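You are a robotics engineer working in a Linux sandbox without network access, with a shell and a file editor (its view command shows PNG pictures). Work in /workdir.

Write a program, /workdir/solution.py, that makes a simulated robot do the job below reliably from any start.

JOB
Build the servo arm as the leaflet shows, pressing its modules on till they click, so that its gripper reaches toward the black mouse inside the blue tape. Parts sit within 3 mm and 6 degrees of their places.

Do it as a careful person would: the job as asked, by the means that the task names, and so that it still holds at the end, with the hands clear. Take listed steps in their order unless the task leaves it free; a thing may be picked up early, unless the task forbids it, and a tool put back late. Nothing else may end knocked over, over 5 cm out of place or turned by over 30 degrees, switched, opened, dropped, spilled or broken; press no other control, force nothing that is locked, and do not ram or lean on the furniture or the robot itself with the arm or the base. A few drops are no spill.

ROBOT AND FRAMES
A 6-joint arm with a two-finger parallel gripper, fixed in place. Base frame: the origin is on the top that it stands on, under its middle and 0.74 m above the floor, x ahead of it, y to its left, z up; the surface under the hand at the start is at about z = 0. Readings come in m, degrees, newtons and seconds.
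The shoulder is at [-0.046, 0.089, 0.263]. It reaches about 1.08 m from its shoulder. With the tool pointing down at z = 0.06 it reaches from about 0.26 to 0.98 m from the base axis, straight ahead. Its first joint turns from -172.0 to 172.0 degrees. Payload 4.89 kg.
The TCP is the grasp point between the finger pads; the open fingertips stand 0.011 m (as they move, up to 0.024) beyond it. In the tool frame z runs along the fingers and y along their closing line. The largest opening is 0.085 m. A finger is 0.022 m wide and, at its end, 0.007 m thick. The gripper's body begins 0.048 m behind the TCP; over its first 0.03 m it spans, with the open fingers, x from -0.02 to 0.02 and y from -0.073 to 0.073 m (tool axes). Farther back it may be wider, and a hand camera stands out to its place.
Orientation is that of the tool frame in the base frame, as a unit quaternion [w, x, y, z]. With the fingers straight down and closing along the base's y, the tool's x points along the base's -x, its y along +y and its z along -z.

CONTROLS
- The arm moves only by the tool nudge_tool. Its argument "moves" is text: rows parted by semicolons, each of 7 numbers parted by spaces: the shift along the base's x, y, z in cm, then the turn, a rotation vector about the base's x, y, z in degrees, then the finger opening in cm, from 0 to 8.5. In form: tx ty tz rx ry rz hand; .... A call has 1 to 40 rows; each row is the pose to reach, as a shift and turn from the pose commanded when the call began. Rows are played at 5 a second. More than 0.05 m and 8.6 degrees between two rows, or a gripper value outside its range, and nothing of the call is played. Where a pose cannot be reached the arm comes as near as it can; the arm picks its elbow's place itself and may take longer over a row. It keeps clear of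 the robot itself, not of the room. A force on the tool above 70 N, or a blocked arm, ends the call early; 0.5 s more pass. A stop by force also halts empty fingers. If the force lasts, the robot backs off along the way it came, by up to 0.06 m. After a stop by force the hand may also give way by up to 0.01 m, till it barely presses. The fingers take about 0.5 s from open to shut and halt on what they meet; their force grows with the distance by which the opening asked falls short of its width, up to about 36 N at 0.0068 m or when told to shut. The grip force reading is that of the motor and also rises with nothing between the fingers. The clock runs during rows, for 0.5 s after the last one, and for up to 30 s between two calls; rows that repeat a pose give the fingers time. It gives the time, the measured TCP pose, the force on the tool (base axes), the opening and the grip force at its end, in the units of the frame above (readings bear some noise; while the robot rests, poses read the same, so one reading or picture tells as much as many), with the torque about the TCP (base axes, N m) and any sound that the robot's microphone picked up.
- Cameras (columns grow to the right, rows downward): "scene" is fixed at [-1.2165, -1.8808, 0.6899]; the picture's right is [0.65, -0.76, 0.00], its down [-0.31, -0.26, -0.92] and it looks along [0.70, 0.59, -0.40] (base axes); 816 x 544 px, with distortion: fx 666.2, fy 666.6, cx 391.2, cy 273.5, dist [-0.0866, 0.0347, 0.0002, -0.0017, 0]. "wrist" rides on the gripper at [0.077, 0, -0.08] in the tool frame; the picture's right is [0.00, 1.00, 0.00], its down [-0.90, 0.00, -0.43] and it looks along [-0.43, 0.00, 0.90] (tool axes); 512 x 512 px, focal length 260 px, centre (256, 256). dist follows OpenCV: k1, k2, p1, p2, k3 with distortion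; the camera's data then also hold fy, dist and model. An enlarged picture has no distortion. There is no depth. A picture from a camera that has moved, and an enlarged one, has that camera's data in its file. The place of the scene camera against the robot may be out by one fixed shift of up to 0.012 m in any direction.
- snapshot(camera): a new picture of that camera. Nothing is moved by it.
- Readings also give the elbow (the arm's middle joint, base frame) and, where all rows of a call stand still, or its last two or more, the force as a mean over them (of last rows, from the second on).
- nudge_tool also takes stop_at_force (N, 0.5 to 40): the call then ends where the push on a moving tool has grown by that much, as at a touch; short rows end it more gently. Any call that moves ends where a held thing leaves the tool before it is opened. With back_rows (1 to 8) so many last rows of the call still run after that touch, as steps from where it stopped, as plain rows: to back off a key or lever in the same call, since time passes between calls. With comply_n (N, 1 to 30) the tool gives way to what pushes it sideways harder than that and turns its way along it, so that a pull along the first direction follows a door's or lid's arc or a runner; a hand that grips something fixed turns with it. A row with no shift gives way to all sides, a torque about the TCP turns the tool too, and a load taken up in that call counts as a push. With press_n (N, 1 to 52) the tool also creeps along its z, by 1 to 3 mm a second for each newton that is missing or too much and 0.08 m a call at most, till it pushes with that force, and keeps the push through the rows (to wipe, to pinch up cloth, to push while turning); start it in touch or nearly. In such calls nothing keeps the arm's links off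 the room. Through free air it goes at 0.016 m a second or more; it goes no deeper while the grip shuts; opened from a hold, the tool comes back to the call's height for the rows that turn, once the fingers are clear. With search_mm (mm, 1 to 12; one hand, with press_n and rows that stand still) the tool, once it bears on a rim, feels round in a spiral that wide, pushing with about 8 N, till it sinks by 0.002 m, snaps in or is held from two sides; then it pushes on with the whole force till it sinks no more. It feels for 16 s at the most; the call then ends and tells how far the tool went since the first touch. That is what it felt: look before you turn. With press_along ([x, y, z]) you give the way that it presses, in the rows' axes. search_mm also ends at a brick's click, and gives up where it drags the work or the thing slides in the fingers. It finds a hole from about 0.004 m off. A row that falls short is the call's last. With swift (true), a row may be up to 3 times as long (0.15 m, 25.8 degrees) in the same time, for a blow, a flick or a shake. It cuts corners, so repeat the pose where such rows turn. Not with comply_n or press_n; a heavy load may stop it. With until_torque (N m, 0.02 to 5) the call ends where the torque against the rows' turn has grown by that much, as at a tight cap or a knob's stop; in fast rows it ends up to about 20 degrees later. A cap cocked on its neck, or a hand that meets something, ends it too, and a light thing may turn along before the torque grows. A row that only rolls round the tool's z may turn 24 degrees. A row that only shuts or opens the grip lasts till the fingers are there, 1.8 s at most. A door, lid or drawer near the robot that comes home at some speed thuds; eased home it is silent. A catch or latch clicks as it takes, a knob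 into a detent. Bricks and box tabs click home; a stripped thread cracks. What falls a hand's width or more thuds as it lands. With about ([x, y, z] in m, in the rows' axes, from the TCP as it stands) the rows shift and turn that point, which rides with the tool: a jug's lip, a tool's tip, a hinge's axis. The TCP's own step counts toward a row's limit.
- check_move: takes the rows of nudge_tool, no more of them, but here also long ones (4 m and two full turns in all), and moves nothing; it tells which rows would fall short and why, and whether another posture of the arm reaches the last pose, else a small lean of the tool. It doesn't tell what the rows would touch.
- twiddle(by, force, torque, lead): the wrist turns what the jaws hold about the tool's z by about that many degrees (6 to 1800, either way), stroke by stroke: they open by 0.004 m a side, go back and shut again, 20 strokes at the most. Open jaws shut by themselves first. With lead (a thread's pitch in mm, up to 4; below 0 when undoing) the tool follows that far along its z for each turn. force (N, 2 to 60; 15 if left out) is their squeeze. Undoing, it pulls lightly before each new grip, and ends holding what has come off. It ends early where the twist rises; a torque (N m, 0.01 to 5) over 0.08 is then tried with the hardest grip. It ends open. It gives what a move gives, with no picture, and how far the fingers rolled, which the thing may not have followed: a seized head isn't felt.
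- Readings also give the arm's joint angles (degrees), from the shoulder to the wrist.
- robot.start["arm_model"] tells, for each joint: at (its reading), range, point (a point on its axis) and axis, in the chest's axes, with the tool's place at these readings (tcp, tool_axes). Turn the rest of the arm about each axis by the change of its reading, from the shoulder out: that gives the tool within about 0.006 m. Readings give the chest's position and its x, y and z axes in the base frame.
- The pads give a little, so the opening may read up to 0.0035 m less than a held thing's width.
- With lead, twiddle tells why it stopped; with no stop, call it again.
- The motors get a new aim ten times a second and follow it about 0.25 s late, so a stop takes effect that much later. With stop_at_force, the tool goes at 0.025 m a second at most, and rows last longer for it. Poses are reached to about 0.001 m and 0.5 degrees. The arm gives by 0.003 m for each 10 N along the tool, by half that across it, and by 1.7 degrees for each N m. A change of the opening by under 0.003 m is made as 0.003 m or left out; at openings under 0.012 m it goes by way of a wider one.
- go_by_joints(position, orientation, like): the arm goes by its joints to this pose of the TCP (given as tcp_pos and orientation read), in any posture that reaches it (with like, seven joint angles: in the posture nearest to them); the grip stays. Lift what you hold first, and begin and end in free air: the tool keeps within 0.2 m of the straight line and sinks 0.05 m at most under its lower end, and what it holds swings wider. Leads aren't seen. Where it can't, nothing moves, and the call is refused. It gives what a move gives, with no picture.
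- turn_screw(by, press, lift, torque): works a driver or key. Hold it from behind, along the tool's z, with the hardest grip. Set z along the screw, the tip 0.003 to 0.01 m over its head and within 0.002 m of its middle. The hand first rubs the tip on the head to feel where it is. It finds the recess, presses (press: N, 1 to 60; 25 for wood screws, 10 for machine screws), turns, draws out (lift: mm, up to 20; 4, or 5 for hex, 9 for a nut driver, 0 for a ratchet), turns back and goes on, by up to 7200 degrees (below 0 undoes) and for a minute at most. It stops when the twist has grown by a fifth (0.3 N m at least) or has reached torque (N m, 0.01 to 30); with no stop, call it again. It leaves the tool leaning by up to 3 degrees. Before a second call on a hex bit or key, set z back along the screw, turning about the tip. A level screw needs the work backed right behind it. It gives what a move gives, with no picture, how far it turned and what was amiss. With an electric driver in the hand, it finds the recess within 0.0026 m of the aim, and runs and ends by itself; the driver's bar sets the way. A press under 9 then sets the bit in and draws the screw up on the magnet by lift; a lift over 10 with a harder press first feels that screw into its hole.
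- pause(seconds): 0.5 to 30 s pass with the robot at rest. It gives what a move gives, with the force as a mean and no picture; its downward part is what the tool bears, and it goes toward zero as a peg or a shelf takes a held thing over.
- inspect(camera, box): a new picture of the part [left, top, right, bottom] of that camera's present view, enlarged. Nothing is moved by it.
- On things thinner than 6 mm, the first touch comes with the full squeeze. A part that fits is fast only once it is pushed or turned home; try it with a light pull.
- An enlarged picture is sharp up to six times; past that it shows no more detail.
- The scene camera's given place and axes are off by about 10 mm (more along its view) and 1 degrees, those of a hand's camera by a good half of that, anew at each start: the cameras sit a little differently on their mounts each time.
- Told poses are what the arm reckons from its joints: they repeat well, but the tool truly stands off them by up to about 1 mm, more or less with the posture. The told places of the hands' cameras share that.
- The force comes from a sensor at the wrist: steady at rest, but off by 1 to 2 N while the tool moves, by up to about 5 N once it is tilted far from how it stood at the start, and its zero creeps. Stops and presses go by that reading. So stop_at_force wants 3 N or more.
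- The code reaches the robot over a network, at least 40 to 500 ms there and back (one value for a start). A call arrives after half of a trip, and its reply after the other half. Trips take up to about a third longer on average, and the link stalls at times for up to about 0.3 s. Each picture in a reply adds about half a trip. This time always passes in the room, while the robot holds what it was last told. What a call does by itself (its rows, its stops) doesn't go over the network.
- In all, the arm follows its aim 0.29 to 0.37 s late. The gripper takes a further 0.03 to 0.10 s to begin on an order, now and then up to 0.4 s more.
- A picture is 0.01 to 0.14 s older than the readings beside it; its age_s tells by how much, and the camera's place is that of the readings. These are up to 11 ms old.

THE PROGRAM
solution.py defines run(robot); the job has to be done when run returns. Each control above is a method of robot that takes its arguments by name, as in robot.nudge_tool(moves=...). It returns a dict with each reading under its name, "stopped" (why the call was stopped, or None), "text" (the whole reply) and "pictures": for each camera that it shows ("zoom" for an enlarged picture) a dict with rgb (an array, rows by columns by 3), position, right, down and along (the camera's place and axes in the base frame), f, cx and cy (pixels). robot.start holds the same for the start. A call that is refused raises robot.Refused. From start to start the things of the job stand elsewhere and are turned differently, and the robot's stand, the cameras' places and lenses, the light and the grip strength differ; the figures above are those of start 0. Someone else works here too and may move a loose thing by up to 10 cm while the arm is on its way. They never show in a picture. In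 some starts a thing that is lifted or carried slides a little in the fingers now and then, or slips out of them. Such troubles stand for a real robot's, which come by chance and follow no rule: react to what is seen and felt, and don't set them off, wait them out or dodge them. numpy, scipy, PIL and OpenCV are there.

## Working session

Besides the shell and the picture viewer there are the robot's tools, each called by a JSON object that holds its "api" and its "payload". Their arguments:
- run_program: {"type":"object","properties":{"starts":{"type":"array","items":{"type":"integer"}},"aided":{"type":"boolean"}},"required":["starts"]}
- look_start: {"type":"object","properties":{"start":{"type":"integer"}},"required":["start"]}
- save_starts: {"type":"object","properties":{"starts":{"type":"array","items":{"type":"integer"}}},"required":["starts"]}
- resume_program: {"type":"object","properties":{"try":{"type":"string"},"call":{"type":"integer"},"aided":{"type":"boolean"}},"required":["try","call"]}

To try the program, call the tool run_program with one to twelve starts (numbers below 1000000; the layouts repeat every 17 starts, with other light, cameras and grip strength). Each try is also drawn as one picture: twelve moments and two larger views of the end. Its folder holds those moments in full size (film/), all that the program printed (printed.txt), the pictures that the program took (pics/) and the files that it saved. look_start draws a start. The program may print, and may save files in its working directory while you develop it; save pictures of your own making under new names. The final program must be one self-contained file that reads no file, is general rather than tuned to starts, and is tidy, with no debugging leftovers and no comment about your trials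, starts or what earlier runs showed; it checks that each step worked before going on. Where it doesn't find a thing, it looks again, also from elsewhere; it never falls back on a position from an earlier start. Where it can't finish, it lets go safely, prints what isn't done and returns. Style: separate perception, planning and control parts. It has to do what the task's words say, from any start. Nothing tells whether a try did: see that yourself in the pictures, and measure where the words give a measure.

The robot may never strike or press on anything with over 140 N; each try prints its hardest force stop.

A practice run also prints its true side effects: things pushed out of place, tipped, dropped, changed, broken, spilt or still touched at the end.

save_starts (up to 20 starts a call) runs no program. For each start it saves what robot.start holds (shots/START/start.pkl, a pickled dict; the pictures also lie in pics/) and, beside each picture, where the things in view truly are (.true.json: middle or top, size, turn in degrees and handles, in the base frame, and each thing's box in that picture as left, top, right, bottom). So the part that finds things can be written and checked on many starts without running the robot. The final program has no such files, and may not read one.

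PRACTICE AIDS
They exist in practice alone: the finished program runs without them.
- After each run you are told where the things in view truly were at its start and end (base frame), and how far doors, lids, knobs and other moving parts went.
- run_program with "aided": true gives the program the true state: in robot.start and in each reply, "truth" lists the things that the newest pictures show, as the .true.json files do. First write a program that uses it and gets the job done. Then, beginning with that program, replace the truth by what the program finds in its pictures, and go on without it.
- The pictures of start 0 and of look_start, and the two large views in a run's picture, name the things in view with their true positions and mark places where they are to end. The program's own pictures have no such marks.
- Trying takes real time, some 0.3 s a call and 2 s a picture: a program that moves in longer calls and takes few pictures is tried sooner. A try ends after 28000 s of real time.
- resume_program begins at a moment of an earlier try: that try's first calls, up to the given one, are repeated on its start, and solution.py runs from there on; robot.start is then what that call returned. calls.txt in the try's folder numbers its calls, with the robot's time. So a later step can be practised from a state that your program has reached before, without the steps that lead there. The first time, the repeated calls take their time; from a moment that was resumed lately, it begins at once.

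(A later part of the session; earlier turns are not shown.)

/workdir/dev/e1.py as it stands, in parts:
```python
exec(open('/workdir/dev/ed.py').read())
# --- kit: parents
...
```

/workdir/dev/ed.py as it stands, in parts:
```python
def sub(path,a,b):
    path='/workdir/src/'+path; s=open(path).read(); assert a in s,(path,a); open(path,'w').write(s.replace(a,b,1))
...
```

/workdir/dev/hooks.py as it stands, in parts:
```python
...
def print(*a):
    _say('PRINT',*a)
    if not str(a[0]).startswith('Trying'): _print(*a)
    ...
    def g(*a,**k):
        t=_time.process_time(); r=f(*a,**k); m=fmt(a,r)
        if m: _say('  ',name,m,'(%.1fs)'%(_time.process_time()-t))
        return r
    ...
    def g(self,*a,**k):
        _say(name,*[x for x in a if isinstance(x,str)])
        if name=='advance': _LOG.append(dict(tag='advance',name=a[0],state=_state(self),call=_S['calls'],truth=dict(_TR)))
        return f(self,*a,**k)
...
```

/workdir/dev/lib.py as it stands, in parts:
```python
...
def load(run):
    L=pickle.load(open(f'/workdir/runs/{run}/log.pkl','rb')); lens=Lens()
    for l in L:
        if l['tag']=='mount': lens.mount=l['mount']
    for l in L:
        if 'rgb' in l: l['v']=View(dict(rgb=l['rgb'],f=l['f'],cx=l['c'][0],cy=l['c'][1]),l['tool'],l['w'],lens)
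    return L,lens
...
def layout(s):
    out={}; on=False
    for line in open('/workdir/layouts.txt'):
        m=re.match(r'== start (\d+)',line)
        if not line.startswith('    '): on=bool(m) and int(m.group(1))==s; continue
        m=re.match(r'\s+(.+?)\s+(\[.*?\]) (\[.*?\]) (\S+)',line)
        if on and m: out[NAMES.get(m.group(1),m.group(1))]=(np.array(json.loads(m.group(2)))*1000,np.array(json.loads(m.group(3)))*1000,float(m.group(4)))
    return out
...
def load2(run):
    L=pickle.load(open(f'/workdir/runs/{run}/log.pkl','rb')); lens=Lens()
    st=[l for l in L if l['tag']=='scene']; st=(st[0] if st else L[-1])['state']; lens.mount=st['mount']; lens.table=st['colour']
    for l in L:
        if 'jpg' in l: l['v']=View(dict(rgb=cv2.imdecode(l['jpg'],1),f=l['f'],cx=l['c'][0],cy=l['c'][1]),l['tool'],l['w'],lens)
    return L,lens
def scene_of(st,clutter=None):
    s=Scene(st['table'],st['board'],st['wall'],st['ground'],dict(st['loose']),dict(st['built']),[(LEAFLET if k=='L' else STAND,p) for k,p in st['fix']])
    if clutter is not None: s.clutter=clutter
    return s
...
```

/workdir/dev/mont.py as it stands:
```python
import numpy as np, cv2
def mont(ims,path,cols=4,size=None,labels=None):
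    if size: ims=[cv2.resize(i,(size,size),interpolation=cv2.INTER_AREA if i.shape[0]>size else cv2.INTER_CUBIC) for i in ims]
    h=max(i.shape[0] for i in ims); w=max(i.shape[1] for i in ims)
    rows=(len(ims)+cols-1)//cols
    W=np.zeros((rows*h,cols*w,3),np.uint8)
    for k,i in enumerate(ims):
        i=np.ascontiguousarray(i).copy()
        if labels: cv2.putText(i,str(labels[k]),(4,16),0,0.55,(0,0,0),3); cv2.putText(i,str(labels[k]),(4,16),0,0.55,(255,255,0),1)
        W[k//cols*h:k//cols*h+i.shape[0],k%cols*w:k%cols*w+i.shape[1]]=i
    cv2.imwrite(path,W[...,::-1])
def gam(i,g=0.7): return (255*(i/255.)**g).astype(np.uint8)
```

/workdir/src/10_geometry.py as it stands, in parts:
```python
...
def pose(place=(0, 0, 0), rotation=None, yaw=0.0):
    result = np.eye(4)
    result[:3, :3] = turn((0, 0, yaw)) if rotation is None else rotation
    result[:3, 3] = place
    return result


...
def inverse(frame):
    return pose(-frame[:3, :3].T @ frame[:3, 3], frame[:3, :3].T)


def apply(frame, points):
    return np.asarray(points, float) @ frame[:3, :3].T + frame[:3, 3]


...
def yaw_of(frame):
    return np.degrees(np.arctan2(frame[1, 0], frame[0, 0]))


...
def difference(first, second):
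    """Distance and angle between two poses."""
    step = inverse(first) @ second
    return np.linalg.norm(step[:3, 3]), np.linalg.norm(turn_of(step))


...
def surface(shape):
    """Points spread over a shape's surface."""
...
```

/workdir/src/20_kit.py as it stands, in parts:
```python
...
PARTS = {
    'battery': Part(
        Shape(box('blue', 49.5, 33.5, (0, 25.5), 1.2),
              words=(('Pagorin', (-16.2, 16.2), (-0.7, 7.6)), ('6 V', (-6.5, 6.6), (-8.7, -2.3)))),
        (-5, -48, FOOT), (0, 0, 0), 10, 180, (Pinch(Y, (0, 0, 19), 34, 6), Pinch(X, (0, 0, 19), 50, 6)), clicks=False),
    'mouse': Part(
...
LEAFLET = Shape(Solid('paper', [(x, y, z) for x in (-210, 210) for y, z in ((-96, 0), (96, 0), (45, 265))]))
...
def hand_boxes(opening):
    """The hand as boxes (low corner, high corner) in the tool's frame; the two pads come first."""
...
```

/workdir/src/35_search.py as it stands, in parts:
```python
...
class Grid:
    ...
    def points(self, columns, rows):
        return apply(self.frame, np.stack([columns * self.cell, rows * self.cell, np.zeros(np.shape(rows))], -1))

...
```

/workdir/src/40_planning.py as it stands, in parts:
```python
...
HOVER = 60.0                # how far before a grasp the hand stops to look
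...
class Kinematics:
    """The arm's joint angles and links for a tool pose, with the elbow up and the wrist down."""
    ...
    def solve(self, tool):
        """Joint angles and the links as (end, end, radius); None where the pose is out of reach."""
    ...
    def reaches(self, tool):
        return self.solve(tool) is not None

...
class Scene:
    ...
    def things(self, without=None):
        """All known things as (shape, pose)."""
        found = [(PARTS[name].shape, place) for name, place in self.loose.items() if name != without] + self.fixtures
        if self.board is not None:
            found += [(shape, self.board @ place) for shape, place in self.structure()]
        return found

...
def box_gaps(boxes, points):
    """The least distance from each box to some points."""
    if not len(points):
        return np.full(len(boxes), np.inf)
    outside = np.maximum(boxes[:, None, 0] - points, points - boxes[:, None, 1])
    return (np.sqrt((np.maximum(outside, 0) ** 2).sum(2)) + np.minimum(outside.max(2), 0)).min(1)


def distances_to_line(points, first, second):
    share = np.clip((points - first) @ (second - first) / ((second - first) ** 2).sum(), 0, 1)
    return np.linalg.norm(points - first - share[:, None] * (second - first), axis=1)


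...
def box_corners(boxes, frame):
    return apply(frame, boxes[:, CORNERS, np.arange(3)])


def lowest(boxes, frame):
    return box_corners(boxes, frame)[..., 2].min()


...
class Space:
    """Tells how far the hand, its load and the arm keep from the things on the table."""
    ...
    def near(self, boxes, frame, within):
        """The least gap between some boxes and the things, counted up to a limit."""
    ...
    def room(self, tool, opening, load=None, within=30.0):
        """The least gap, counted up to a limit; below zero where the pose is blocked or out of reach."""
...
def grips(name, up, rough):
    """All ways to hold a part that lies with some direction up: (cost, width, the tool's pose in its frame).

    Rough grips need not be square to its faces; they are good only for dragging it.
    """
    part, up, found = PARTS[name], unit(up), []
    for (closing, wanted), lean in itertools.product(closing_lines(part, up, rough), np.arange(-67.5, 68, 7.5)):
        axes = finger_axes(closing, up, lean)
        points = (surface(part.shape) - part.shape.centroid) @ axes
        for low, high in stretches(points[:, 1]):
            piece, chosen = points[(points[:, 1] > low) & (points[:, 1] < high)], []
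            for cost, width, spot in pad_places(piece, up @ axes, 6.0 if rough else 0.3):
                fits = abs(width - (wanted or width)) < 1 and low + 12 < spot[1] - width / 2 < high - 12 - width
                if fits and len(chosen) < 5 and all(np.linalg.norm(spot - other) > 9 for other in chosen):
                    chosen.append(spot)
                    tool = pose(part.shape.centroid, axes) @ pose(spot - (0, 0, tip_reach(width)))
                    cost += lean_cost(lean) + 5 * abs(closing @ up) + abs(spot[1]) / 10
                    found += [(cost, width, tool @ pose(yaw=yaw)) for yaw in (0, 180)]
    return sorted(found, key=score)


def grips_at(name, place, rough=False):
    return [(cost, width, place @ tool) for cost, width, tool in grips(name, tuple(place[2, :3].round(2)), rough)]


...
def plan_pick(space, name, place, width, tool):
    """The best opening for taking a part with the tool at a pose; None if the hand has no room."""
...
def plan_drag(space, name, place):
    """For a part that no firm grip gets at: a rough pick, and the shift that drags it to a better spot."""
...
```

```bash
cd /workdir && cat src/20_kit.py
```

```text
# ======================================================================================
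# The kit, the things round it and the robot's hand
# ======================================================================================

@dataclass(frozen=True)
class Pinch:
    """A place where a part is held to be pressed home, in the part's own frame."""
    closing: tuple          # the line along which the fingers close
    point: tuple            # midway between the two faces that they meet
    width: float
    depth: float            # how far the fingertips reach past the point


@dataclass(frozen=True)
class Part:
    """A loose part. Its frame lies in its underside, with the axes of the board when built in."""
    shape: Shape
    seat: tuple             # where its frame goes, in the board's frame
    mate: tuple             # the middle of its socket or plug, in its own frame; it is pressed over this
    travel: float           # how far it slides on from the first touch till it is home
    period: float           # the least turn after which it looks and fits the same
    pinches: tuple
    parent: str = ''        # the part that it goes on, if not the board
    clicks: bool = True
    round_piece: tuple = ()         # axis and diameter of a piece that can be held from all round
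    keyed_unseen: bool = False      # its socket has corners that do not show from above


X, Y, Z = (1, 0, 0), (0, 1, 0), (0, 0, 1)
DECK = 13.7                 # the board's top over the table
FOOT = DECK + 2.3           # the floor of the tray and of the base servo's pocket
COLUMN = (75.0, 35.0)       # the axis of the arm on the board


def socket(x, y, wide):
    """The mouth of a square socket in a part's underside."""
    return box('socket', (x - wide / 2, x + wide / 2), (y - wide / 2, y + wide / 2), (-0.04, 0))


def joint_servo(body, label):
    return Shape(box('black', 30, 32, (0, 12.5)), box(body, (-9, 29.8), 33.6, (12.5, 32.3), 0.6),
                 box(label, (12.3, 28.2), 26, (32.3, 32.4)), box('metal', 22, 41.5, (35, 38)),
                 box('metal', 16, (18.3, 20.7), (14, 35)), box('metal', 16, (-20.7, -18.3), (14, 35)),
                 peg(0, 0, 12, 18, 38, 10))


def gripper_jaw(side):
    bend = [(x, side * (y + t), z) for x in (-8, 8) for t in (0, 2.5) for y, z in ((14, 66), (25, 36))]
    return (box('metal', 16, sorted((14 * side, 16.5 * side)), (66, 96)), Solid('metal', bend),
            box('metal', 16, sorted((25 * side, 27.5 * side)), (16, 36)),
            box('tan', 17.5, sorted((23.5 * side, 28.5 * side)), (0, 16)))


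def mouse_shape():
    stations = [(-46, 6, 8), (-44, 13, 11), (-39, 19.5, 16), (-31, 23.3, 21.5), (-21, 24.7, 26.5),
                (-6, 24.3, 30.7), (7, 25.3, 32), (19, 26, 31), (30, 23.8, 27.3), (38, 19, 21.5),
                (44, 11.5, 13), (46, 5, 8)]
    angles = np.radians([0, 25, 50, 72])
    rings = [[(x, side * half * np.cos(a), z) for side in (-1, 1) for a, z in
              [(0, 0)] + [(a, high * (0.4 + 0.61 * np.sin(a))) for a in angles]]
             for x, half, high in stations]
    return Shape(Solid('gloss', np.concatenate(rings[:6])), Solid('gloss', np.concatenate(rings[5:])),
                 cylinder('wheel', (-28, 20.5), 7, 6, axis=1, sides=12))


PARTS = {
    'battery': Part(
        Shape(box('blue', 49.5, 33.5, (0, 25.5), 1.2),
              words=(('Pagorin', (-16.2, 16.2), (-0.7, 7.6)), ('6 V', (-6.5, 6.6), (-8.7, -2.3)))),
        (-5, -48, FOOT), (0, 0, 0), 10, 180, (Pinch(Y, (0, 0, 19), 34, 6), Pinch(X, (0, 0, 19), 50, 6)), clicks=False),
    'mouse': Part(
        mouse_shape(), (-85, 35, DECK), (0, 0, 0), 0, 360, (Pinch(Y, (4, 0, 12), 51, 8),), clicks=False),
    'stop button': Part(
        Shape(cylinder('yellow', (0, 0), 14.9, (0, 14.5)), cylinder('black', (0, 0), 8, (14.5, 19), sides=12),
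              round_solid('red', (0, 0), [(13, 19), (13, 23.2), (9, 25.2), (3, 26.3)])),
        (-85, -48, DECK + 3), (0, 0, 0), 10, 15, (Pinch(X, (0, 0, 9), 30, 6),), round_piece=(Z, 30), keyed_unseen=True),
    'controller': Part(
        Shape(box('black', 60, 46, (0, 12)), box('green', 59.4, 45.4, (12, 13)),
              box('blue', (15, 27), (2, 19), (13, 23)), box('black', (-8, 4), 12, (13, 14.7)),
              cylinder('black', (20, -12), 4, (13, 23), sides=12), box('metal', (-30, -21), (-16, -8), (13, 17)),
              *[box('black', (x - 3.7, x + 3.7), (13, 20.5), (13, 16.5)) for x in (-22, -12, -2, 8)]),
        (78, -48, DECK + 3), (-2, 0, 0), 10, 360, (Pinch(Y, (0, 0, 8), 46, 5.5), Pinch(X, (0, 0, 8), 60, 5.5))),
    'base servo': Part(
        Shape(box('black', 39.6, 19.6, (0, 36), 0.6), box('black', (-26.6, -19.8), 18, (24.5, 27)),
              box('black', (19.8, 26.6), 18, (24.5, 27)), cylinder('black', (10, 0), 7.5, (36, 38), sides=16),
              peg(10, 0, 8, 8, 38, 9.5), box('red', (-16, -2), 14.6, (36, 36.1)),
              box('red', 26, (-9.9, -9.8), (27.5, 35))),
        (COLUMN[0] - 10, COLUMN[1], FOOT), (-6, 0, 0), 21.5, 360,
        (Pinch(Y, (0, 0, 31), 20, 4.5), Pinch(X, (0, 0, 32), 40, 3))),
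    'turntable': Part(
        Shape(cylinder('black', (0, 0), 28, (0, 13)), peg(0, 0, 12, 18, 13, 10)),
        (*COLUMN, FOOT + 38), (0, 0, 0), 9.5, 180,
        tuple(Pinch(tuple(heading(angle)), (0, 0, 7), 56, 5) for angle in range(0, 180, 15)),
        'base servo', round_piece=(Z, 56)),
    'shoulder servo': Part(
        joint_servo('black', 'red'), (*COLUMN, FOOT + 51), (0, 0, 0), 10, 360, (Pinch(Y, (0, 0, 31), 41.5, 5),),
        'turntable'),
    'upper arm link': Part(
        Shape(box('black', 26, 32, (0, 13)), box('black', 24, (13, 16), (13, 60)),
              box('black', 24, (-16, -13), (13, 60)), box('black', 26, 32, (60, 68)), peg(0, 0, 12, 18, 68, 10),
              cylinder('metal', (0, 37), 2.5, 26, axis=1, sides=12)),
        (*COLUMN, FOOT + 89), (0, 0, 0), 10, 180, (Pinch(Y, (0, 0, 52), 32, 9), Pinch(X, (0, 0, 62), 26, 10)),
        'shoulder servo'),
    'elbow servo': Part(
        joint_servo('blue', 'black'), (*COLUMN, FOOT + 157), (0, 0, 0), 10, 360, (Pinch(Y, (0, 0, 31), 41.5, 5),),
        'upper arm link'),
    'forearm': Part(
        Shape(box('black', (-83, -59.2), 27.8, (0, 15)), peg(-71, 0, 12, 18, 15, 10),
              cylinder('metal', (0, 7.5), 6, (-59.2, 25.2), axis=0, sides=16),
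              box('black', (25.2, 83), 27.8, (0, 15)), peg(69, 0, 12, 12, 15, 10)),
        (COLUMN[0] - 39, COLUMN[1], FOOT + 195), (39, 0, 0), 10, 360, (Pinch(Y, (39, 0, 8), 28, 5.5),),
        'elbow servo', round_piece=(X, 12)),
    'counterweight': Part(
        Shape(box('shaded steel', 28, 28, (0, 15.6)), box('steel', 28, 28, (15.6, 15.7)), socket(0, 0, 12.5),
              words=(('90', (-7.9, 0.8), (-2, 3.5)), ('g', (3.8, 7.9), (-3.7, 2.3)))),
        (COLUMN[0] + 30, COLUMN[1], FOOT + 210), (0, 0, 0), 10, 90, (Pinch(Y, (0, 0, 9), 28, 6.5),), 'forearm'),
    'wrist servo': Part(
        Shape(box('black', (13, 37), 27.8, (43, 56)), box('black', (-11, 13), 27.8, (48, 56)),
              peg(3, 0, 8, 8, 56, 9.5), box('black', 19.8, 33.8, (4.5, 47), 0.6),
              box('metal', (-37, 9), 23.6, (0, 4)), peg(-25, 0, 12, 18, 4, 10)),
        (-60, COLUMN[1], FOOT + 167), (25, 0, 43), 10, 360, (Pinch(Y, (25, 0, 50), 28, 5),), 'forearm'),
    'gripper': Part(
        Shape(box('black', 22, 28, (85, 98)), box('blue', 12.3, 23, (98, 119), 0.6), *gripper_jaw(1), *gripper_jaw(-1)),
        (-85, COLUMN[1], FOOT + 86), (0, 0, 85), 10, 180, (Pinch(Y, (0, 0, 111), 23, 7.5),), 'wrist servo'),
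    'camera': Part(
        Shape(box('white', (-6, 12), 24, (0, 25.7)), cylinder('black', (0, 17.3), 6.7, (-12, -6), axis=0, sides=16),
              socket(3, 0, 8.5)),
        (-60.8, COLUMN[1], FOOT + 223), (3, 0, 0), 9.5, 360, (Pinch(Y, (3, 0, 14), 24, 8),), 'wrist servo'),
}

BOARD = Shape(
    box('wood', 280, 170, (DECK - 12, DECK), 0.5), cylinder('black', COLUMN, 42, (DECK, DECK + 23.3)),
    *[box('tape', x, y, (DECK, DECK + 0.1)) for x, y in (((-138, -32), (-4, 4)), ((-138, -32), (66, 74)),
                                                         ((-138, -130), (4, 66)), ((-40, -32), (4, 66)))],
    box('black', (-98.9, -71.1), (-61.9, -34.1), (DECK, DECK + 2.5)), peg(-85, -48, 12.2, 12.2, DECK + 2.5, 10.3),
    box('black', (64.1, 91.9), (-61.9, -34.1), (DECK, DECK + 2.5)), peg(78, -48, 12.2, 18.2, DECK + 2.5, 10.3),
    box('black', (-33.5, 23.5), (-68.5, -27.5), (DECK, DECK + 11.8)))

STAND = Shape(box('wood', 60, 40, (0, 8.5)), box('wood', 18, 24.5, (8.5, 87)), cylinder('wood', (0, 0), 5, (87, 93), sides=12))

LEAFLET = Shape(Solid('paper', [(x, y, z) for x in (-210, 210) for y, z in ((-96, 0), (96, 0), (45, 265))]))

DOWNWARD = np.diag([-1.0, 1.0, -1.0])
TOLD_MOUNT = pose((77, 0, -80), turn((0, -25.5, 0)) @ turn((0, 0, 90)))
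FULL_OPENING = 85.0


def tip_reach(opening):
    """How far the fingertips stand beyond the TCP."""
    return float(np.interp(opening, [0, 12, 25, 40, 55, 70, 85.3], [24.0, 24.5, 24.0, 22.5, 19.9, 16.4, 10.9]))


def hand_boxes(opening):
    """The hand as boxes (low corner, high corner) in the tool's frame; the two pads come first."""
    half, tip = opening / 2, tip_reach(opening)
    finger = [(11, half, half + 7.5, tip - 38, tip), (8, half + 7.5, half + 14, tip - 45, tip - 5),
              (20, half + 1, half + 32, tip - 60, tip - 38)]
    boxes = [((-x, min(s * y0, s * y1), z0), (x, max(s * y0, s * y1), z1)) for x, y0, y1, z0, z1 in finger for s in (-1, 1)]
    links = max(68, half + 32)
    boxes += [((-20, -links, -95), (20, links, tip - 60)), ((-57, -40, -160), (40, 40, -70)), ((35, -22, -135), (108, 22, -68))]
    return np.array(boxes, float)
```

```bash
cd /workdir && cat > dev/t23.py <<'EOF'
exec(open('/workdir/dev/lib.py').read())
L=pickle.load(open(f'/workdir/runs/023_start11/log.pkl','rb')); l=[l for l in L if l['tag']=='scene'][0]
k=Kinematics(l['start']); sc=scene_of(l['state'],l['clutter'])
n='elbow servo'; P=sc.loose[n]; print(P, k.shoulder)
sp=Space(k,sc,n)
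for rough in (False,True):
    G=grips_at(n,P,rough); print(rough,len(G))
    R=[g for g in G if k.reaches(g[2])]; print(' reach',len(R))
    for c,w,t in R[:40]:
        own = apply(inverse(t) @ P, surface(PARTS[n].shape))
        print(f'c{c:.1f} w{w:.1f} lean{180-np.degrees(np.arccos(t[2,2])):.0f} z{t[2,3]:.0f} camz{t[2,0]:.2f} room{sp.room(t,w):.1f} own{box_gaps(hand_boxes(w)[2:], own).min():.1f} low{lowest(hand_boxes(w)[:2],t)-sc.table:.1f} hover{k.reaches(t@pose((0,0,-HOVER)))}', plan_pick(sp,n,P,w,t) is not None)
print(plan_drag(sp,n,P))
for o,Q in sc.loose.items(): print(o, difference(P,Q)[0].round())
print(np.sort(np.linalg.norm((sc.clutter-P[:3,3])[:,:2],axis=1))[:10])
EOF
python dev/t23.py
```

```text
[[   0.98   -0.2    -0.   1018.68]
 [   0.2     0.98    0.   -373.95]
 [   0.     -0.      1.      0.6 ]
 [   0.      0.      0.      1.  ]] [ 60.1   0.2 262.9]
False 380
 reach 40
c3.6 w41.5 lean38 z31 camz-0.61 room-7.6 own3.8 low5.6 hoverTrue False
c3.6 w41.5 lean38 z31 camz0.61 room-7.6 own3.8 low5.6 hoverTrue False
c4.1 w41.5 lean38 z30 camz-0.61 room-1.0 own7.5 low5.0 hoverTrue False
c4.1 w41.5 lean38 z30 camz0.61 room-1.0 own7.5 low5.0 hoverTrue False
c4.1 w41.5 lean38 z39 camz-0.61 room-3.2 own7.5 low13.9 hoverTrue False
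c4.1 w41.5 lean38 z39 camz0.61 room-3.2 own7.5 low13.9 hoverTrue False
c4.3 w41.5 lean45 z31 camz-0.71 room-4.6 own5.8 low6.9 hoverTrue False
c4.3 w41.5 lean45 z31 camz0.71 room-4.6 own5.8 low6.9 hoverTrue False
c4.8 w41.5 lean45 z41 camz-0.71 room-3.6 own7.5 low16.4 hoverTrue False
c4.8 w41.5 lean45 z41 camz0.71 room-3.6 own7.5 low16.4 hoverTrue False
c4.9 w41.5 lean45 z33 camz-0.71 room-7.6 own1.0 low9.0 hoverTrue False
c4.9 w41.5 lean45 z33 camz0.71 room-7.6 own1.0 low9.0 hoverTrue False
c4.9 w41.5 lean45 z38 camz-0.71 room-0.2 own7.5 low14.3 hoverTrue False
c4.9 w41.5 lean45 z38 camz0.71 room-0.2 own7.5 low14.3 hoverTrue False
c5.1 w41.5 lean45 z29 camz-0.71 room-4.2 own7.5 low4.7 hoverTrue False
c5.1 w41.5 lean45 z29 camz0.71 room-4.2 own7.5 low4.7 hoverTrue False
c5.1 w41.5 lean53 z29 camz-0.79 room-16.4 own4.5 low5.7 hoverTrue False
c5.1 w41.5 lean53 z29 camz0.79 room-2.0 own4.5 low5.7 hoverTrue False
c5.5 w41.5 lean53 z39 camz-0.79 room-6.3 own7.5 low15.8 hoverTrue False
c5.5 w41.5 lean53 z39 camz0.79 room-0.6 own7.5 low15.8 hoverTrue False
c5.5 w41.5 lean53 z35 camz-0.79 room-10.0 own7.5 low12.1 hoverTrue False
c5.5 w41.5 lean53 z35 camz0.79 room-2.0 own7.5 low12.1 hoverTrue False
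c5.6 w41.5 lean53 z26 camz-0.79 room-18.8 own1.0 low3.3 hoverTrue False
c5.6 w41.5 lean53 z26 camz0.79 room-11.5 own1.0 low3.3 hoverTrue False
c5.9 w41.5 lean60 z28 camz-0.87 room-32.3 own6.6 low6.6 hoverTrue False
c5.9 w41.5 lean60 z28 camz0.87 room-4.2 own6.6 low6.6 hoverTrue False
c6.1 w41.5 lean60 z27 camz-0.87 room-33.2 own1.0 low5.7 hoverTrue False
c6.1 w41.5 lean60 z27 camz0.87 room-8.8 own1.0 low5.7 hoverTrue False
c6.1 w41.5 lean53 z45 camz-0.79 room-0.2 own7.5 low22.1 hoverTrue False
c6.1 w41.5 lean53 z45 camz0.79 room-0.2 own7.5 low22.1 hoverTrue False
c6.3 w41.5 lean60 z38 camz-0.87 room-21.9 own7.5 low17.0 hoverTrue False
c6.3 w41.5 lean60 z38 camz0.87 room-0.2 own7.5 low17.0 hoverTrue False
c6.5 w41.5 lean60 z33 camz-0.87 room-27.1 own7.5 low11.9 hoverTrue False
c6.5 w41.5 lean60 z33 camz0.87 room-4.2 own7.5 low11.9 hoverTrue False
c6.9 w41.5 lean68 z27 camz-0.92 room-47.4 own7.5 low7.8 hoverTrue False
c6.9 w41.5 lean68 z27 camz0.92 room-29.8 own7.5 low7.8 hoverTrue False
c7.2 w41.5 lean68 z36 camz-0.92 room-38.1 own7.5 low17.0 hoverTrue False
c7.2 w41.5 lean68 z36 camz0.92 room-20.6 own7.5 low17.0 hoverTrue False
c7.6 w41.5 lean68 z31 camz-0.92 room-43.4 own7.5 low11.8 hoverTrue False
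c7.6 w41.5 lean68 z31 camz0.92 room-25.4 own7.5 low11.8 hoverTrue False
True 2280
 reach 167
c3.2 w51.3 lean30 z29 camz-0.50 room-16.7 own7.5 low5.4 hoverTrue False
c3.2 w51.3 lean30 z29 camz0.50 room-16.7 own7.5 low5.4 hoverTrue False
c3.5 w45.8 lean30 z38 camz-0.50 room-10.9 own7.5 low13.6 hoverTrue False
c3.5 w45.8 lean30 z38 camz0.50 room-10.9 own7.5 low13.6 hoverTrue False
c3.6 w45.0 lean30 z30 camz-0.50 room-10.5 own7.5 low5.6 hoverTrue False
c3.6 w45.0 lean30 z30 camz0.50 room-10.5 own7.5 low5.6 hoverTrue False
c3.6 w46.7 lean38 z31 camz-0.61 room-11.4 own4.9 low6.7 hoverTrue False
c3.6 w46.7 lean38 z31 camz0.61 room-11.4 own4.9 low6.7 hoverTrue False
c3.7 w41.5 lean38 z30 camz-0.61 room-4.5 own7.2 low5.3 hoverTrue False
c3.7 w41.5 lean38 z30 camz0.61 room-4.5 own7.2 low5.3 hoverTrue False
c3.7 w52.6 lean38 z31 camz-0.61 room-14.0 own7.5 low7.1 hoverTrue False
c3.7 w52.6 lean38 z31 camz0.61 room-14.0 own7.5 low7.1 hoverTrue False
c3.8 w54.4 lean30 z29 camz-0.50 room-10.0 own7.5 low5.3 hoverTrue False
c3.8 w55.0 lean38 z27 camz-0.61 room-9.1 own7.5 low4.2 hoverTrue False
c3.9 w41.5 lean38 z39 camz-0.61 room-3.6 own7.5 low14.2 hoverTrue False
c3.9 w41.5 lean38 z39 camz0.61 room-3.6 own7.5 low14.2 hoverTrue False
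c4.0 w51.3 lean38 z27 camz-0.61 room-19.0 own7.9 low3.8 hoverTrue False
c4.0 w51.3 lean38 z27 camz0.61 room-19.0 own7.9 low3.8 hoverTrue False
c4.0 w45.0 lean38 z31 camz-0.61 room-12.4 own7.5 low6.1 hoverTrue False
c4.0 w45.0 lean38 z31 camz0.61 room-12.4 own7.5 low6.1 hoverTrue False
c4.1 w41.5 lean45 z30 camz-0.71 room-7.6 own1.0 low5.5 hoverTrue False
c4.1 w41.5 lean45 z30 camz0.71 room-7.6 own1.0 low5.5 hoverTrue False
c4.1 w45.8 lean38 z39 camz-0.61 room-10.9 own7.5 low15.0 hoverTrue False
c4.1 w45.8 lean38 z39 camz0.61 room-10.9 own7.5 low15.0 hoverTrue False
c4.3 w55.0 lean38 z33 camz-0.61 room-9.1 own7.5 low10.3 hoverTrue False
c4.4 w46.7 lean45 z30 camz-0.71 room-16.6 own4.4 low6.4 hoverTrue False
c4.4 w46.7 lean45 z30 camz0.71 room-16.6 own4.4 low6.4 hoverTrue False
c4.4 w49.7 lean30 z41 camz-0.50 room-11.7 own7.5 low17.0 hoverTrue False
c4.4 w49.7 lean30 z41 camz0.50 room-11.7 own7.5 low17.0 hoverTrue False
c4.4 w52.6 lean45 z30 camz-0.71 room-19.7 own7.5 low7.6 hoverTrue False
c4.4 w52.6 lean45 z30 camz0.71 room-19.7 own7.5 low7.6 hoverTrue False
c4.4 w45.9 lean38 z40 camz-0.61 room-9.3 own7.5 low15.5 hoverTrue False
c4.4 w45.9 lean38 z40 camz0.61 room-9.3 own7.5 low15.5 hoverTrue False
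c4.4 w52.6 lean38 z34 camz-0.61 room-8.4 own6.0 low10.4 hoverTrue False
c4.4 w52.6 lean38 z34 camz0.61 room-8.4 own6.0 low10.4 hoverTrue False
c4.5 w41.5 lean45 z33 camz-0.71 room-1.1 own7.5 low9.3 hoverTrue False
c4.5 w41.5 lean45 z33 camz0.71 room-1.1 own7.5 low9.3 hoverTrue False
c4.5 w54.9 lean45 z28 camz-0.71 room-24.7 own7.5 low5.8 hoverTrue False
c4.5 w54.9 lean45 z28 camz0.71 room-25.4 own7.5 low5.8 hoverTrue False
c4.6 w55.0 lean45 z27 camz-0.71 room-18.1 own7.5 low4.9 hoverTrue False
None
battery 596.0
mouse 376.0
stop button 630.0
controller 620.0
base servo 504.0
turntable 213.0
shoulder servo 332.0
upper arm link 493.0
elbow servo 0.0
forearm 232.0
counterweight 356.0
wrist servo 559.0
gripper 739.0
camera 543.0
[666.46 667.99 667.99 669.53 669.53 670.17 671.1  671.1  671.68 673.22]
```

```bash
cd /workdir && cat >> dev/t23.py <<'EOF'
print('----')
for sh,Q in sc.fixtures: print('L' if sh is LEAFLET else 'S', Q[:3,3], yaw_of(Q))
print(sc.board[:3,3], yaw_of(sc.board))
G=[g for g in grips_at(n,P) if k.reaches(g[2])]
for c,w,t in G[:14]:
    b=hand_boxes(w); s=k.solve(t)
    print(round(sp.near(b[:6],t,30),1), round(sp.near(b[6:],t,30),1), round(lowest(b[4:],t)-sp.table,1), round(-box_corners(b, inverse(sc.wall) @ t)[..., 1].max()), [round(min(a[2],bb[2])-r-sp.table) for a,bb,r in s[1][2:]], [round(distances_to_line(sp.tall,a,bb).min()-r-6) for a,bb,r in s[1]], s[0].round())
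EOF
python dev/t23.py | sed -n '/----/,$p'; ls runs/023_start11 runs/023_start11/film; tail -20 runs/023_start11/log.txt
```

```text
----
L [ 863.84 -137.31   -3.58] -42.30237687033195
L [412.24 334.51   2.26] -44.827550201083845
S [ 402.18 -169.9     0.63] 135.06240740534125
[ 653.02 -342.91    0.65] -45.051812256321874
-0.2 -7.6 18.1 135 [125, 129, 119, 106] [76, 101, 98, 131, 130, 70] [-35.  91.  10. 129.  64. -40.]
-0.2 -7.6 30.2 120 [125, 129, 119, 106] [76, 101, 98, 131, 130, 70] [-35.  91.  10. 129.  64. 140.]
-0.6 -1.0 17.5 145 [125, 129, 119, 106] [99, 137, 105, 139, 138, 78] [-35.  86.  20. 134.  64. -40.]
-0.6 -1.0 29.7 131 [125, 129, 119, 106] [99, 137, 105, 139, 138, 78] [-35.  86.  20. 134.  64. 140.]
-0.2 -3.2 26.4 141 [134, 138, 128, 115] [95, 130, 110, 139, 138, 78] [-35.  87.  17. 132.  64. -40.]
-0.2 -3.2 38.6 126 [134, 138, 128, 115] [95, 130, 110, 139, 138, 78] [-35.  87.  17. 132.  64. 140.]
-0.2 -4.6 2.0 137 [96, 100, 88, 94] [92, 127, 80, 119, 133, 76] [-36.  88.  22. 144.  58. -38.]
-0.2 -4.6 27.4 136 [96, 100, 88, 94] [92, 127, 80, 119, 133, 76] [-36.  88.  22. 144.  58. 142.]
1.7 -3.6 11.6 133 [105, 109, 97, 103] [91, 125, 87, 127, 133, 77] [-36.  88.  20. 142.  59. -38.]
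1.7 -3.6 36.9 132 [105, 109, 97, 103] [91, 125, 87, 127, 133, 77] [-36.  88.  20. 142.  59. 142.]
3.0 -7.6 4.1 127 [97, 101, 89, 96] [73, 98, 78, 127, 125, 68] [-36.  92.  13. 139.  59. -37.]
3.0 -7.6 29.5 126 [97, 101, 89, 96] [73, 98, 78, 127, 125, 68] [-36.  92.  13. 139.  59. 143.]
-0.2 5.2 9.4 143 [103, 107, 95, 101] [104, 146, 86, 116, 140, 85] [-37.  85.  27. 145.  58. -38.]
-0.2 5.2 34.8 142 [103, 107, 95, 101] [104, 146, 86, 116, 140, 85] [-37.  85.  27. 145.  58. 142.]
runs/023_start11:
calls.txt
film
film.png
log.pkl
log.txt
pics
printed.txt
solution.py

runs/023_start11/film:
00_0s.png
01_28s.png
02_77s.png
03_142s.png
04_185s.png
05_271s.png
06_340s.png
07_477s.png
08_589s.png
09_730s.png
10_1007s.png
11_1099s.png
[614 996s] recover
[616 1009s] find_again elbow servo
[625 1017s]    seek elbow servo 0.73 [1026. -372.   25.] tilt 0 up [-0.  0.  1.] TRUE [1027. -373.   24.] tilt 0 (3.8s)
[637 1033s]    study elbow servo 0.84 [1026. -372.   24.] tilt 0 up [-0. -0.  1.] 4 views TRUE [1027. -373.   24.] tilt 0 (6.7s)
[637 1033s] advance elbow servo
[637 1033s]    plan_remedy elbow servo None (0.1s)
[637 1033s]    blocker elbow servo None (0.0s)
[637 1033s] PRINT Trying again: the hand finds no room at the elbow servo.
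[637 1033s] recover
[639 1043s] find_again elbow servo
[648 1052s]    seek elbow servo 0.73 [1026. -372.   25.] tilt 0 up [-0.  0.  1.] TRUE [1027. -373.   24.] tilt 0 (2.7s)
[657 1064s]    seek elbow servo 0.67 [1026. -372.   25.] tilt 0 up [ 0. -0.  1.] TRUE [1027. -373.   24.] tilt 0 (12.0s)
[669 1085s]    study elbow servo 0.87 [1028. -372.   22.] tilt 1 up [-0.01  0.    1.  ] 4 views TRUE [1027. -373.   24.] tilt 0 (7.7s)
[669 1085s] advance elbow servo
[669 1085s]    plan_remedy elbow servo None (0.1s)
[669 1085s]    blocker elbow servo None (0.0s)
[669 1085s] PRINT Trying again: the hand finds no room at the elbow servo.
[669 1085s] withdraw
[671 1099s] PRINT Not built in: elbow servo, forearm, counterweight, wrist servo, gripper, camera
[671 1099s] end cpu 318
```

View /workdir/runs/023_start11/film.png

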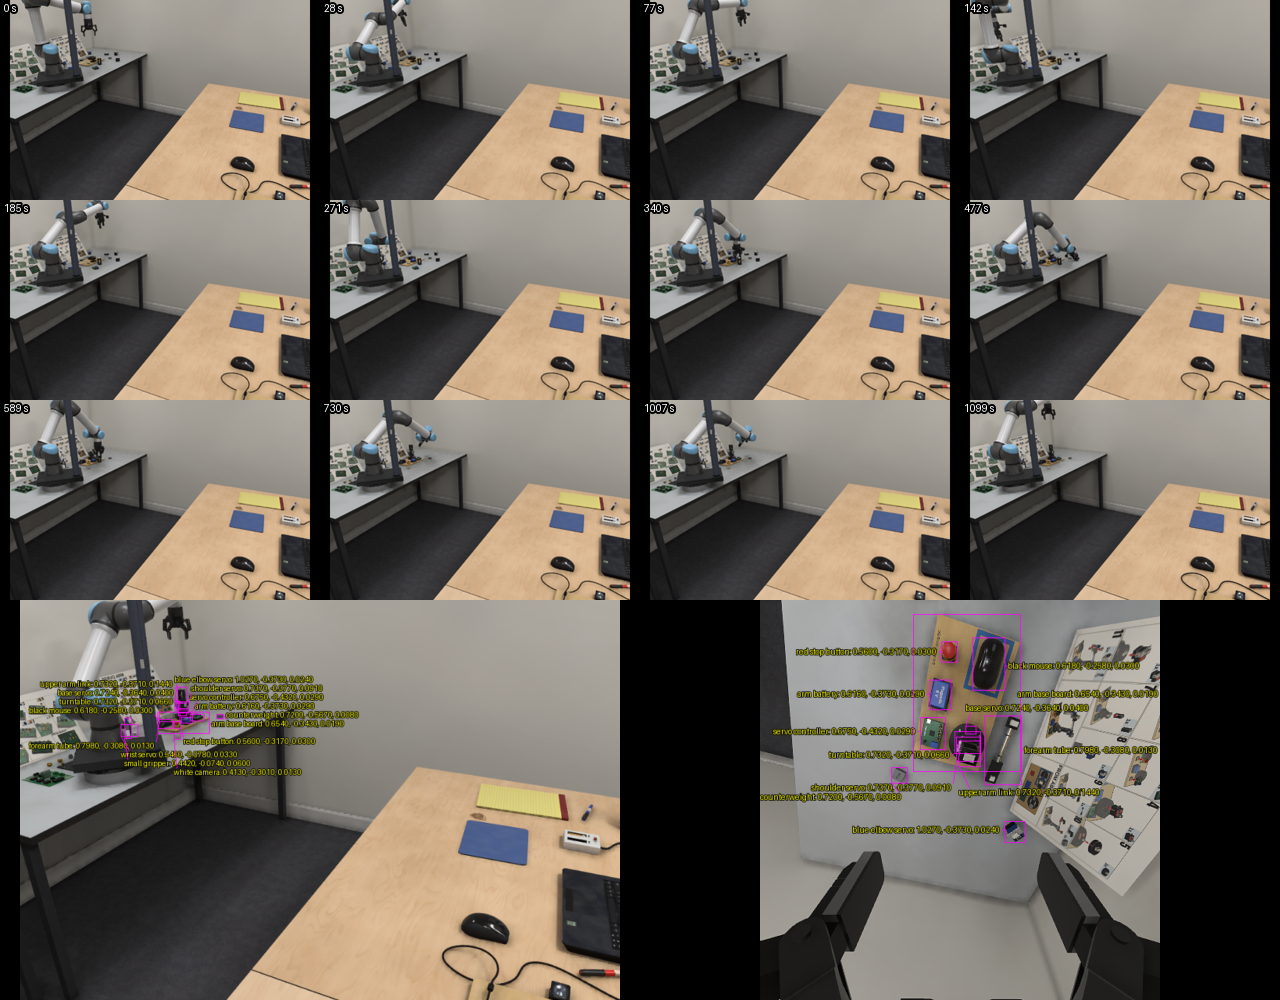

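```bash
cd /workdir && cat >> dev/t23.py <<'EOF'
print('====')
for sh,Q in sc.things(n):
    pts=apply(Q,surface(sh)); d=np.linalg.norm(pts-P[:3,3],axis=1)
    if d.min()<150: print(sh is LEAFLET, Q[:3,3], d.min(), pts[d.argmin()])
LL,lens=load2('023_start11')
T=[x for x in LL if x['tag']=='truth']
print(T[0]['truth'].keys() if T else None)
for nme,o in layout(11).items(): print(nme,o)
EOF
python dev/t23.py | sed -n '/====/,$p'; grep -n "LEAFLET" src/*.py
```

```text
====
True [ 863.84 -137.31   -3.58] 63.882905185012106 [ 973.02 -329.34   -1.91]
None
battery (array([ 472., -138.,   13.]), array([50., 34., 26.]), 134.0)
mouse (array([ 692., -190.,   16.]), array([92., 52., 32.]), 128.0)
controller (array([ 400., -367.,   12.]), array([60., 46., 23.]), -164.0)
stop button (array([498., -21.,  13.]), array([30., 30., 26.]), -105.0)
base servo (array([ 584., -628.,   24.]), array([54., 20., 47.]), 116.0)
turntable (array([ 920., -562.,   12.]), array([56., 56., 23.]), 50.0)
shoulder servo (array([ 863., -668.,   24.]), array([45., 42., 48.]), -36.0)
upper arm link (array([ 529., -426.,   39.]), array([26., 32., 78.]), 23.0)
elbow servo (array([1027., -373.,   24.]), array([45., 42., 48.]), 12.0)
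forearm (array([ 798., -308.,   13.]), array([166.,  28.,  25.]), -47.0)
counterweight (array([ 720., -567.,    8.]), array([28., 28., 16.]), -59.0)
wrist servo (array([546., -78.,  33.]), array([74., 36., 65.]), 85.0)
gripper (array([339., -86.,  60.]), array([ 22.,  57., 119.]), -60.0)
camera (array([ 505., -201.,   13.]), array([24., 24., 26.]), 151.0)
wooden gripper stand (array([ 403., -170.,   47.]), array([60., 40., 93.]), -45.0)
purple motor driver (array([276., -71.,  11.]), array([16., 21., 22.]), -45.0)
src/20_kit.py:143:LEAFLET = Shape(Solid('paper', [(x, y, z) for x in (-210, 210) for y, z in ((-96, 0), (96, 0), (45, 265))]))
src/37_survey.py:185:    low, ridge = LEAFLET.low[1], LEAFLET.points[LEAFLET.points[:, 2].argmax()]
src/37_survey.py:190:    cell, width = 5.0, int((LEAFLET.high[0] - LEAFLET.low[0]) / 5.0)
src/37_survey.py:206:            place = fit_pose(LEAFLET, place, near, (0.01, 4, 0.2, 0.05, 0.05, 1.5), (8, 5, 3), axes=place[:3, :3]).place
src/37_survey.py:208:            found.append(max(slid, key=lambda there: np.nanmean([support(view, LEAFLET, there) for view in near] + [0])))
src/40_planning.py:156:        feet = np.concatenate([apply(place, shape.corners) for shape, place in self.things() if shape is not LEAFLET])
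src/60_job.py:11:        self.scene = Scene(table=LEAFLET.high[2])
src/60_job.py:80:        leaflets = [(LEAFLET, place) for place in find_leaflets(views, scene.board)]
```

```bash
cd /workdir && cat >> dev/t23.py <<'EOF'
print('####')
for c,w,t in G[:6]:
    b=hand_boxes(w); loc=apply(inverse(t),sp.points)
    for i in range(len(b)):
        outside=np.maximum(b[i,0]-loc,loc-b[i,1]); d=np.sqrt((np.maximum(outside,0)**2).sum(1))+np.minimum(outside.max(1),0)
        if d.min()<3: print(i,d.min().round(1),sp.points[d.argmin()],t[:3,3],t[:3,2])
print(sc.fixtures[0][1])
EOF
python dev/t23.py | sed -n '/####/,$p'; sed -n 175,209p src/37_survey.py
```

```text
####
5 -0.2 [ 972.69 -329.75   46.3 ] [1017.12 -374.27   30.58] [ 0.6   0.12 -0.79]
6 -7.6 [ 981.75 -319.82   70.05] [1017.12 -374.27   30.58] [ 0.6   0.12 -0.79]
4 -0.2 [ 972.69 -329.75   46.3 ] [1017.12 -374.27   30.58] [ 0.6   0.12 -0.79]
6 -7.6 [ 981.75 -319.82   70.05] [1017.12 -374.27   30.58] [ 0.6   0.12 -0.79]
5 -0.6 [ 968.16 -334.72   34.43] [1005.18 -376.72   30.04] [ 0.6   0.12 -0.79]
6 -1.0 [ 981.75 -319.82   70.05] [1005.18 -376.72   30.04] [ 0.6   0.12 -0.79]
4 -0.6 [ 968.16 -334.72   34.43] [1005.18 -376.72   30.04] [ 0.6   0.12 -0.79]
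6 -1.0 [ 981.75 -319.82   70.05] [1005.18 -376.72   30.04] [ 0.6   0.12 -0.79]
5 -0.2 [ 972.69 -329.75   46.3 ] [1010.86 -375.55   38.91] [ 0.6   0.12 -0.79]
6 -3.2 [ 986.29 -314.85   81.92] [1010.86 -375.55   38.91] [ 0.6   0.12 -0.79]
4 -0.2 [ 972.69 -329.75   46.3 ] [1010.86 -375.55   38.91] [ 0.6   0.12 -0.79]
6 -3.2 [ 986.29 -314.85   81.92] [1010.86 -375.55   38.91] [ 0.6   0.12 -0.79]
[[   0.74    0.67    0.02  863.84]
 [  -0.67    0.74    0.02 -137.31]
 [  -0.     -0.03    1.     -3.58]
 [   0.      0.      0.      1.  ]]


def overlaps(shape, place, things, depth=2.0):
    own = apply(place, surface(shape))
    return any(other.gap(apply(inverse(there), own)).min() < -depth for other, there in things
               if np.linalg.norm(apply(there, other.middle) - apply(place, shape.middle)) < other.radius + shape.radius - depth)


def find_leaflets(views, board):
    """Finds the sloping sheets behind the board: the planes on which their print looks alike from all views."""
    low, ridge = LEAFLET.low[1], LEAFLET.points[LEAFLET.points[:, 2].argmax()]
    slope = np.degrees(np.arctan2(ridge[2], ridge[1] - low))
    greys = [np.log(view.smooth.mean(2) + 10) for view in views]
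    prints = [np.dstack([np.tanh(5 * (cv2.GaussianBlur(grey, (0, 0), view.focal / 220) - cv2.GaussianBlur(grey, (0, 0), view.focal / 50))),
                         np.ones_like(grey)]) * view.free_of_hand[..., None] for view, grey in zip(views, greys)]
    cell, width = 5.0, int((LEAFLET.high[0] - LEAFLET.low[0]) / 5.0)
    tries = []
    for yaw, foot in itertools.product(np.arange(-8, 9, 2), np.arange(120, 380, 5)):
        base = board @ pose((0, foot, 0), yaw=yaw)
        grid = Grid(base @ pose((-1000, 0, 0), turn((slope, 0, 0))), cell, (340, 36))
        flat = np.array([grid.gather(view, image) for view, image in zip(views, prints)])
        count = flat[..., 1].sum(0)
        agreed = (flat[..., 0].sum(0) ** 2 - (flat[..., 0] ** 2).sum(0)) / (count * (count - 1) + 4)
        evidence = (np.sqrt(np.maximum(agreed.mean(0), 0)) - 0.19) * ramp(count.mean(0), 1, 6)
        profile = np.convolve(evidence, np.ones(width) / width, 'same')
        for column in np.flatnonzero(profile == ndimage.maximum_filter(profile, width)):
            tries.append((profile[column], base @ pose((column * cell - 1000, -low, 0))))
    found = []
    for merit, place in sorted(tries, key=score, reverse=True):
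        if merit > 0.025 and all(abs((inverse(other) @ place)[0, 3]) > 0.9 * width * cell for other in found):
            near = sorted(views, key=lambda view: np.linalg.norm((view.frame - place)[:2, 3]))[:12]
            place = fit_pose(LEAFLET, place, near, (0.01, 4, 0.2, 0.05, 0.05, 1.5), (8, 5, 3), axes=place[:3, :3]).place
            slid = [place @ pose((shift, 0, 0)) for shift in np.arange(-30, 31, 2.0)]
            found.append(max(slid, key=lambda there: np.nanmean([support(view, LEAFLET, there) for view in near] + [0])))
    return found
```

```bash
cd /workdir && cat dev/ed.py && python - <<'EOF'
exec(open('dev/ed.py').read())
sub(P,"""                if fits and len(chosen) < 5 and all(np.linalg.norm(spot - other) > 9 for other in chosen):
                    chosen.append(spot)
""","""                alike = [other for wide, other in chosen if abs(wide - width) < 8]
                if fits and len(alike) < 5 and all(np.linalg.norm(spot - other) > 9 for other in alike):
                    chosen.append((width, spot))
""")
EOF
time python dev/dry.py 023_start11
```

```text
def sub(path,a,b):
    path='/workdir/src/'+path; s=open(path).read(); assert a in s,(path,a); open(path,'w').write(s.replace(a,b,1))
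def between(path,a,b,new):
    path='/workdir/src/'+path; s=open(path).read(); i=s.index(a); j=s.index(b,i) if b else len(s); open(path,'w').write(s[:i]+new+s[j:])
G,K,E,S,V,P,C,J='10_geometry.py','20_kit.py','30_edges.py','35_search.py','37_survey.py','40_planning.py','50_control.py','60_job.py'
023_start11 ['turntable:lean30/w56', 'shoulder servo:lean30/w42', 'elbow servo:lean38/w18', 'gripper:lean7/w33', 'camera:lean0/w24'] 9
real	0m9.561s
user	0m10.195s
sys	0m0.102s
```

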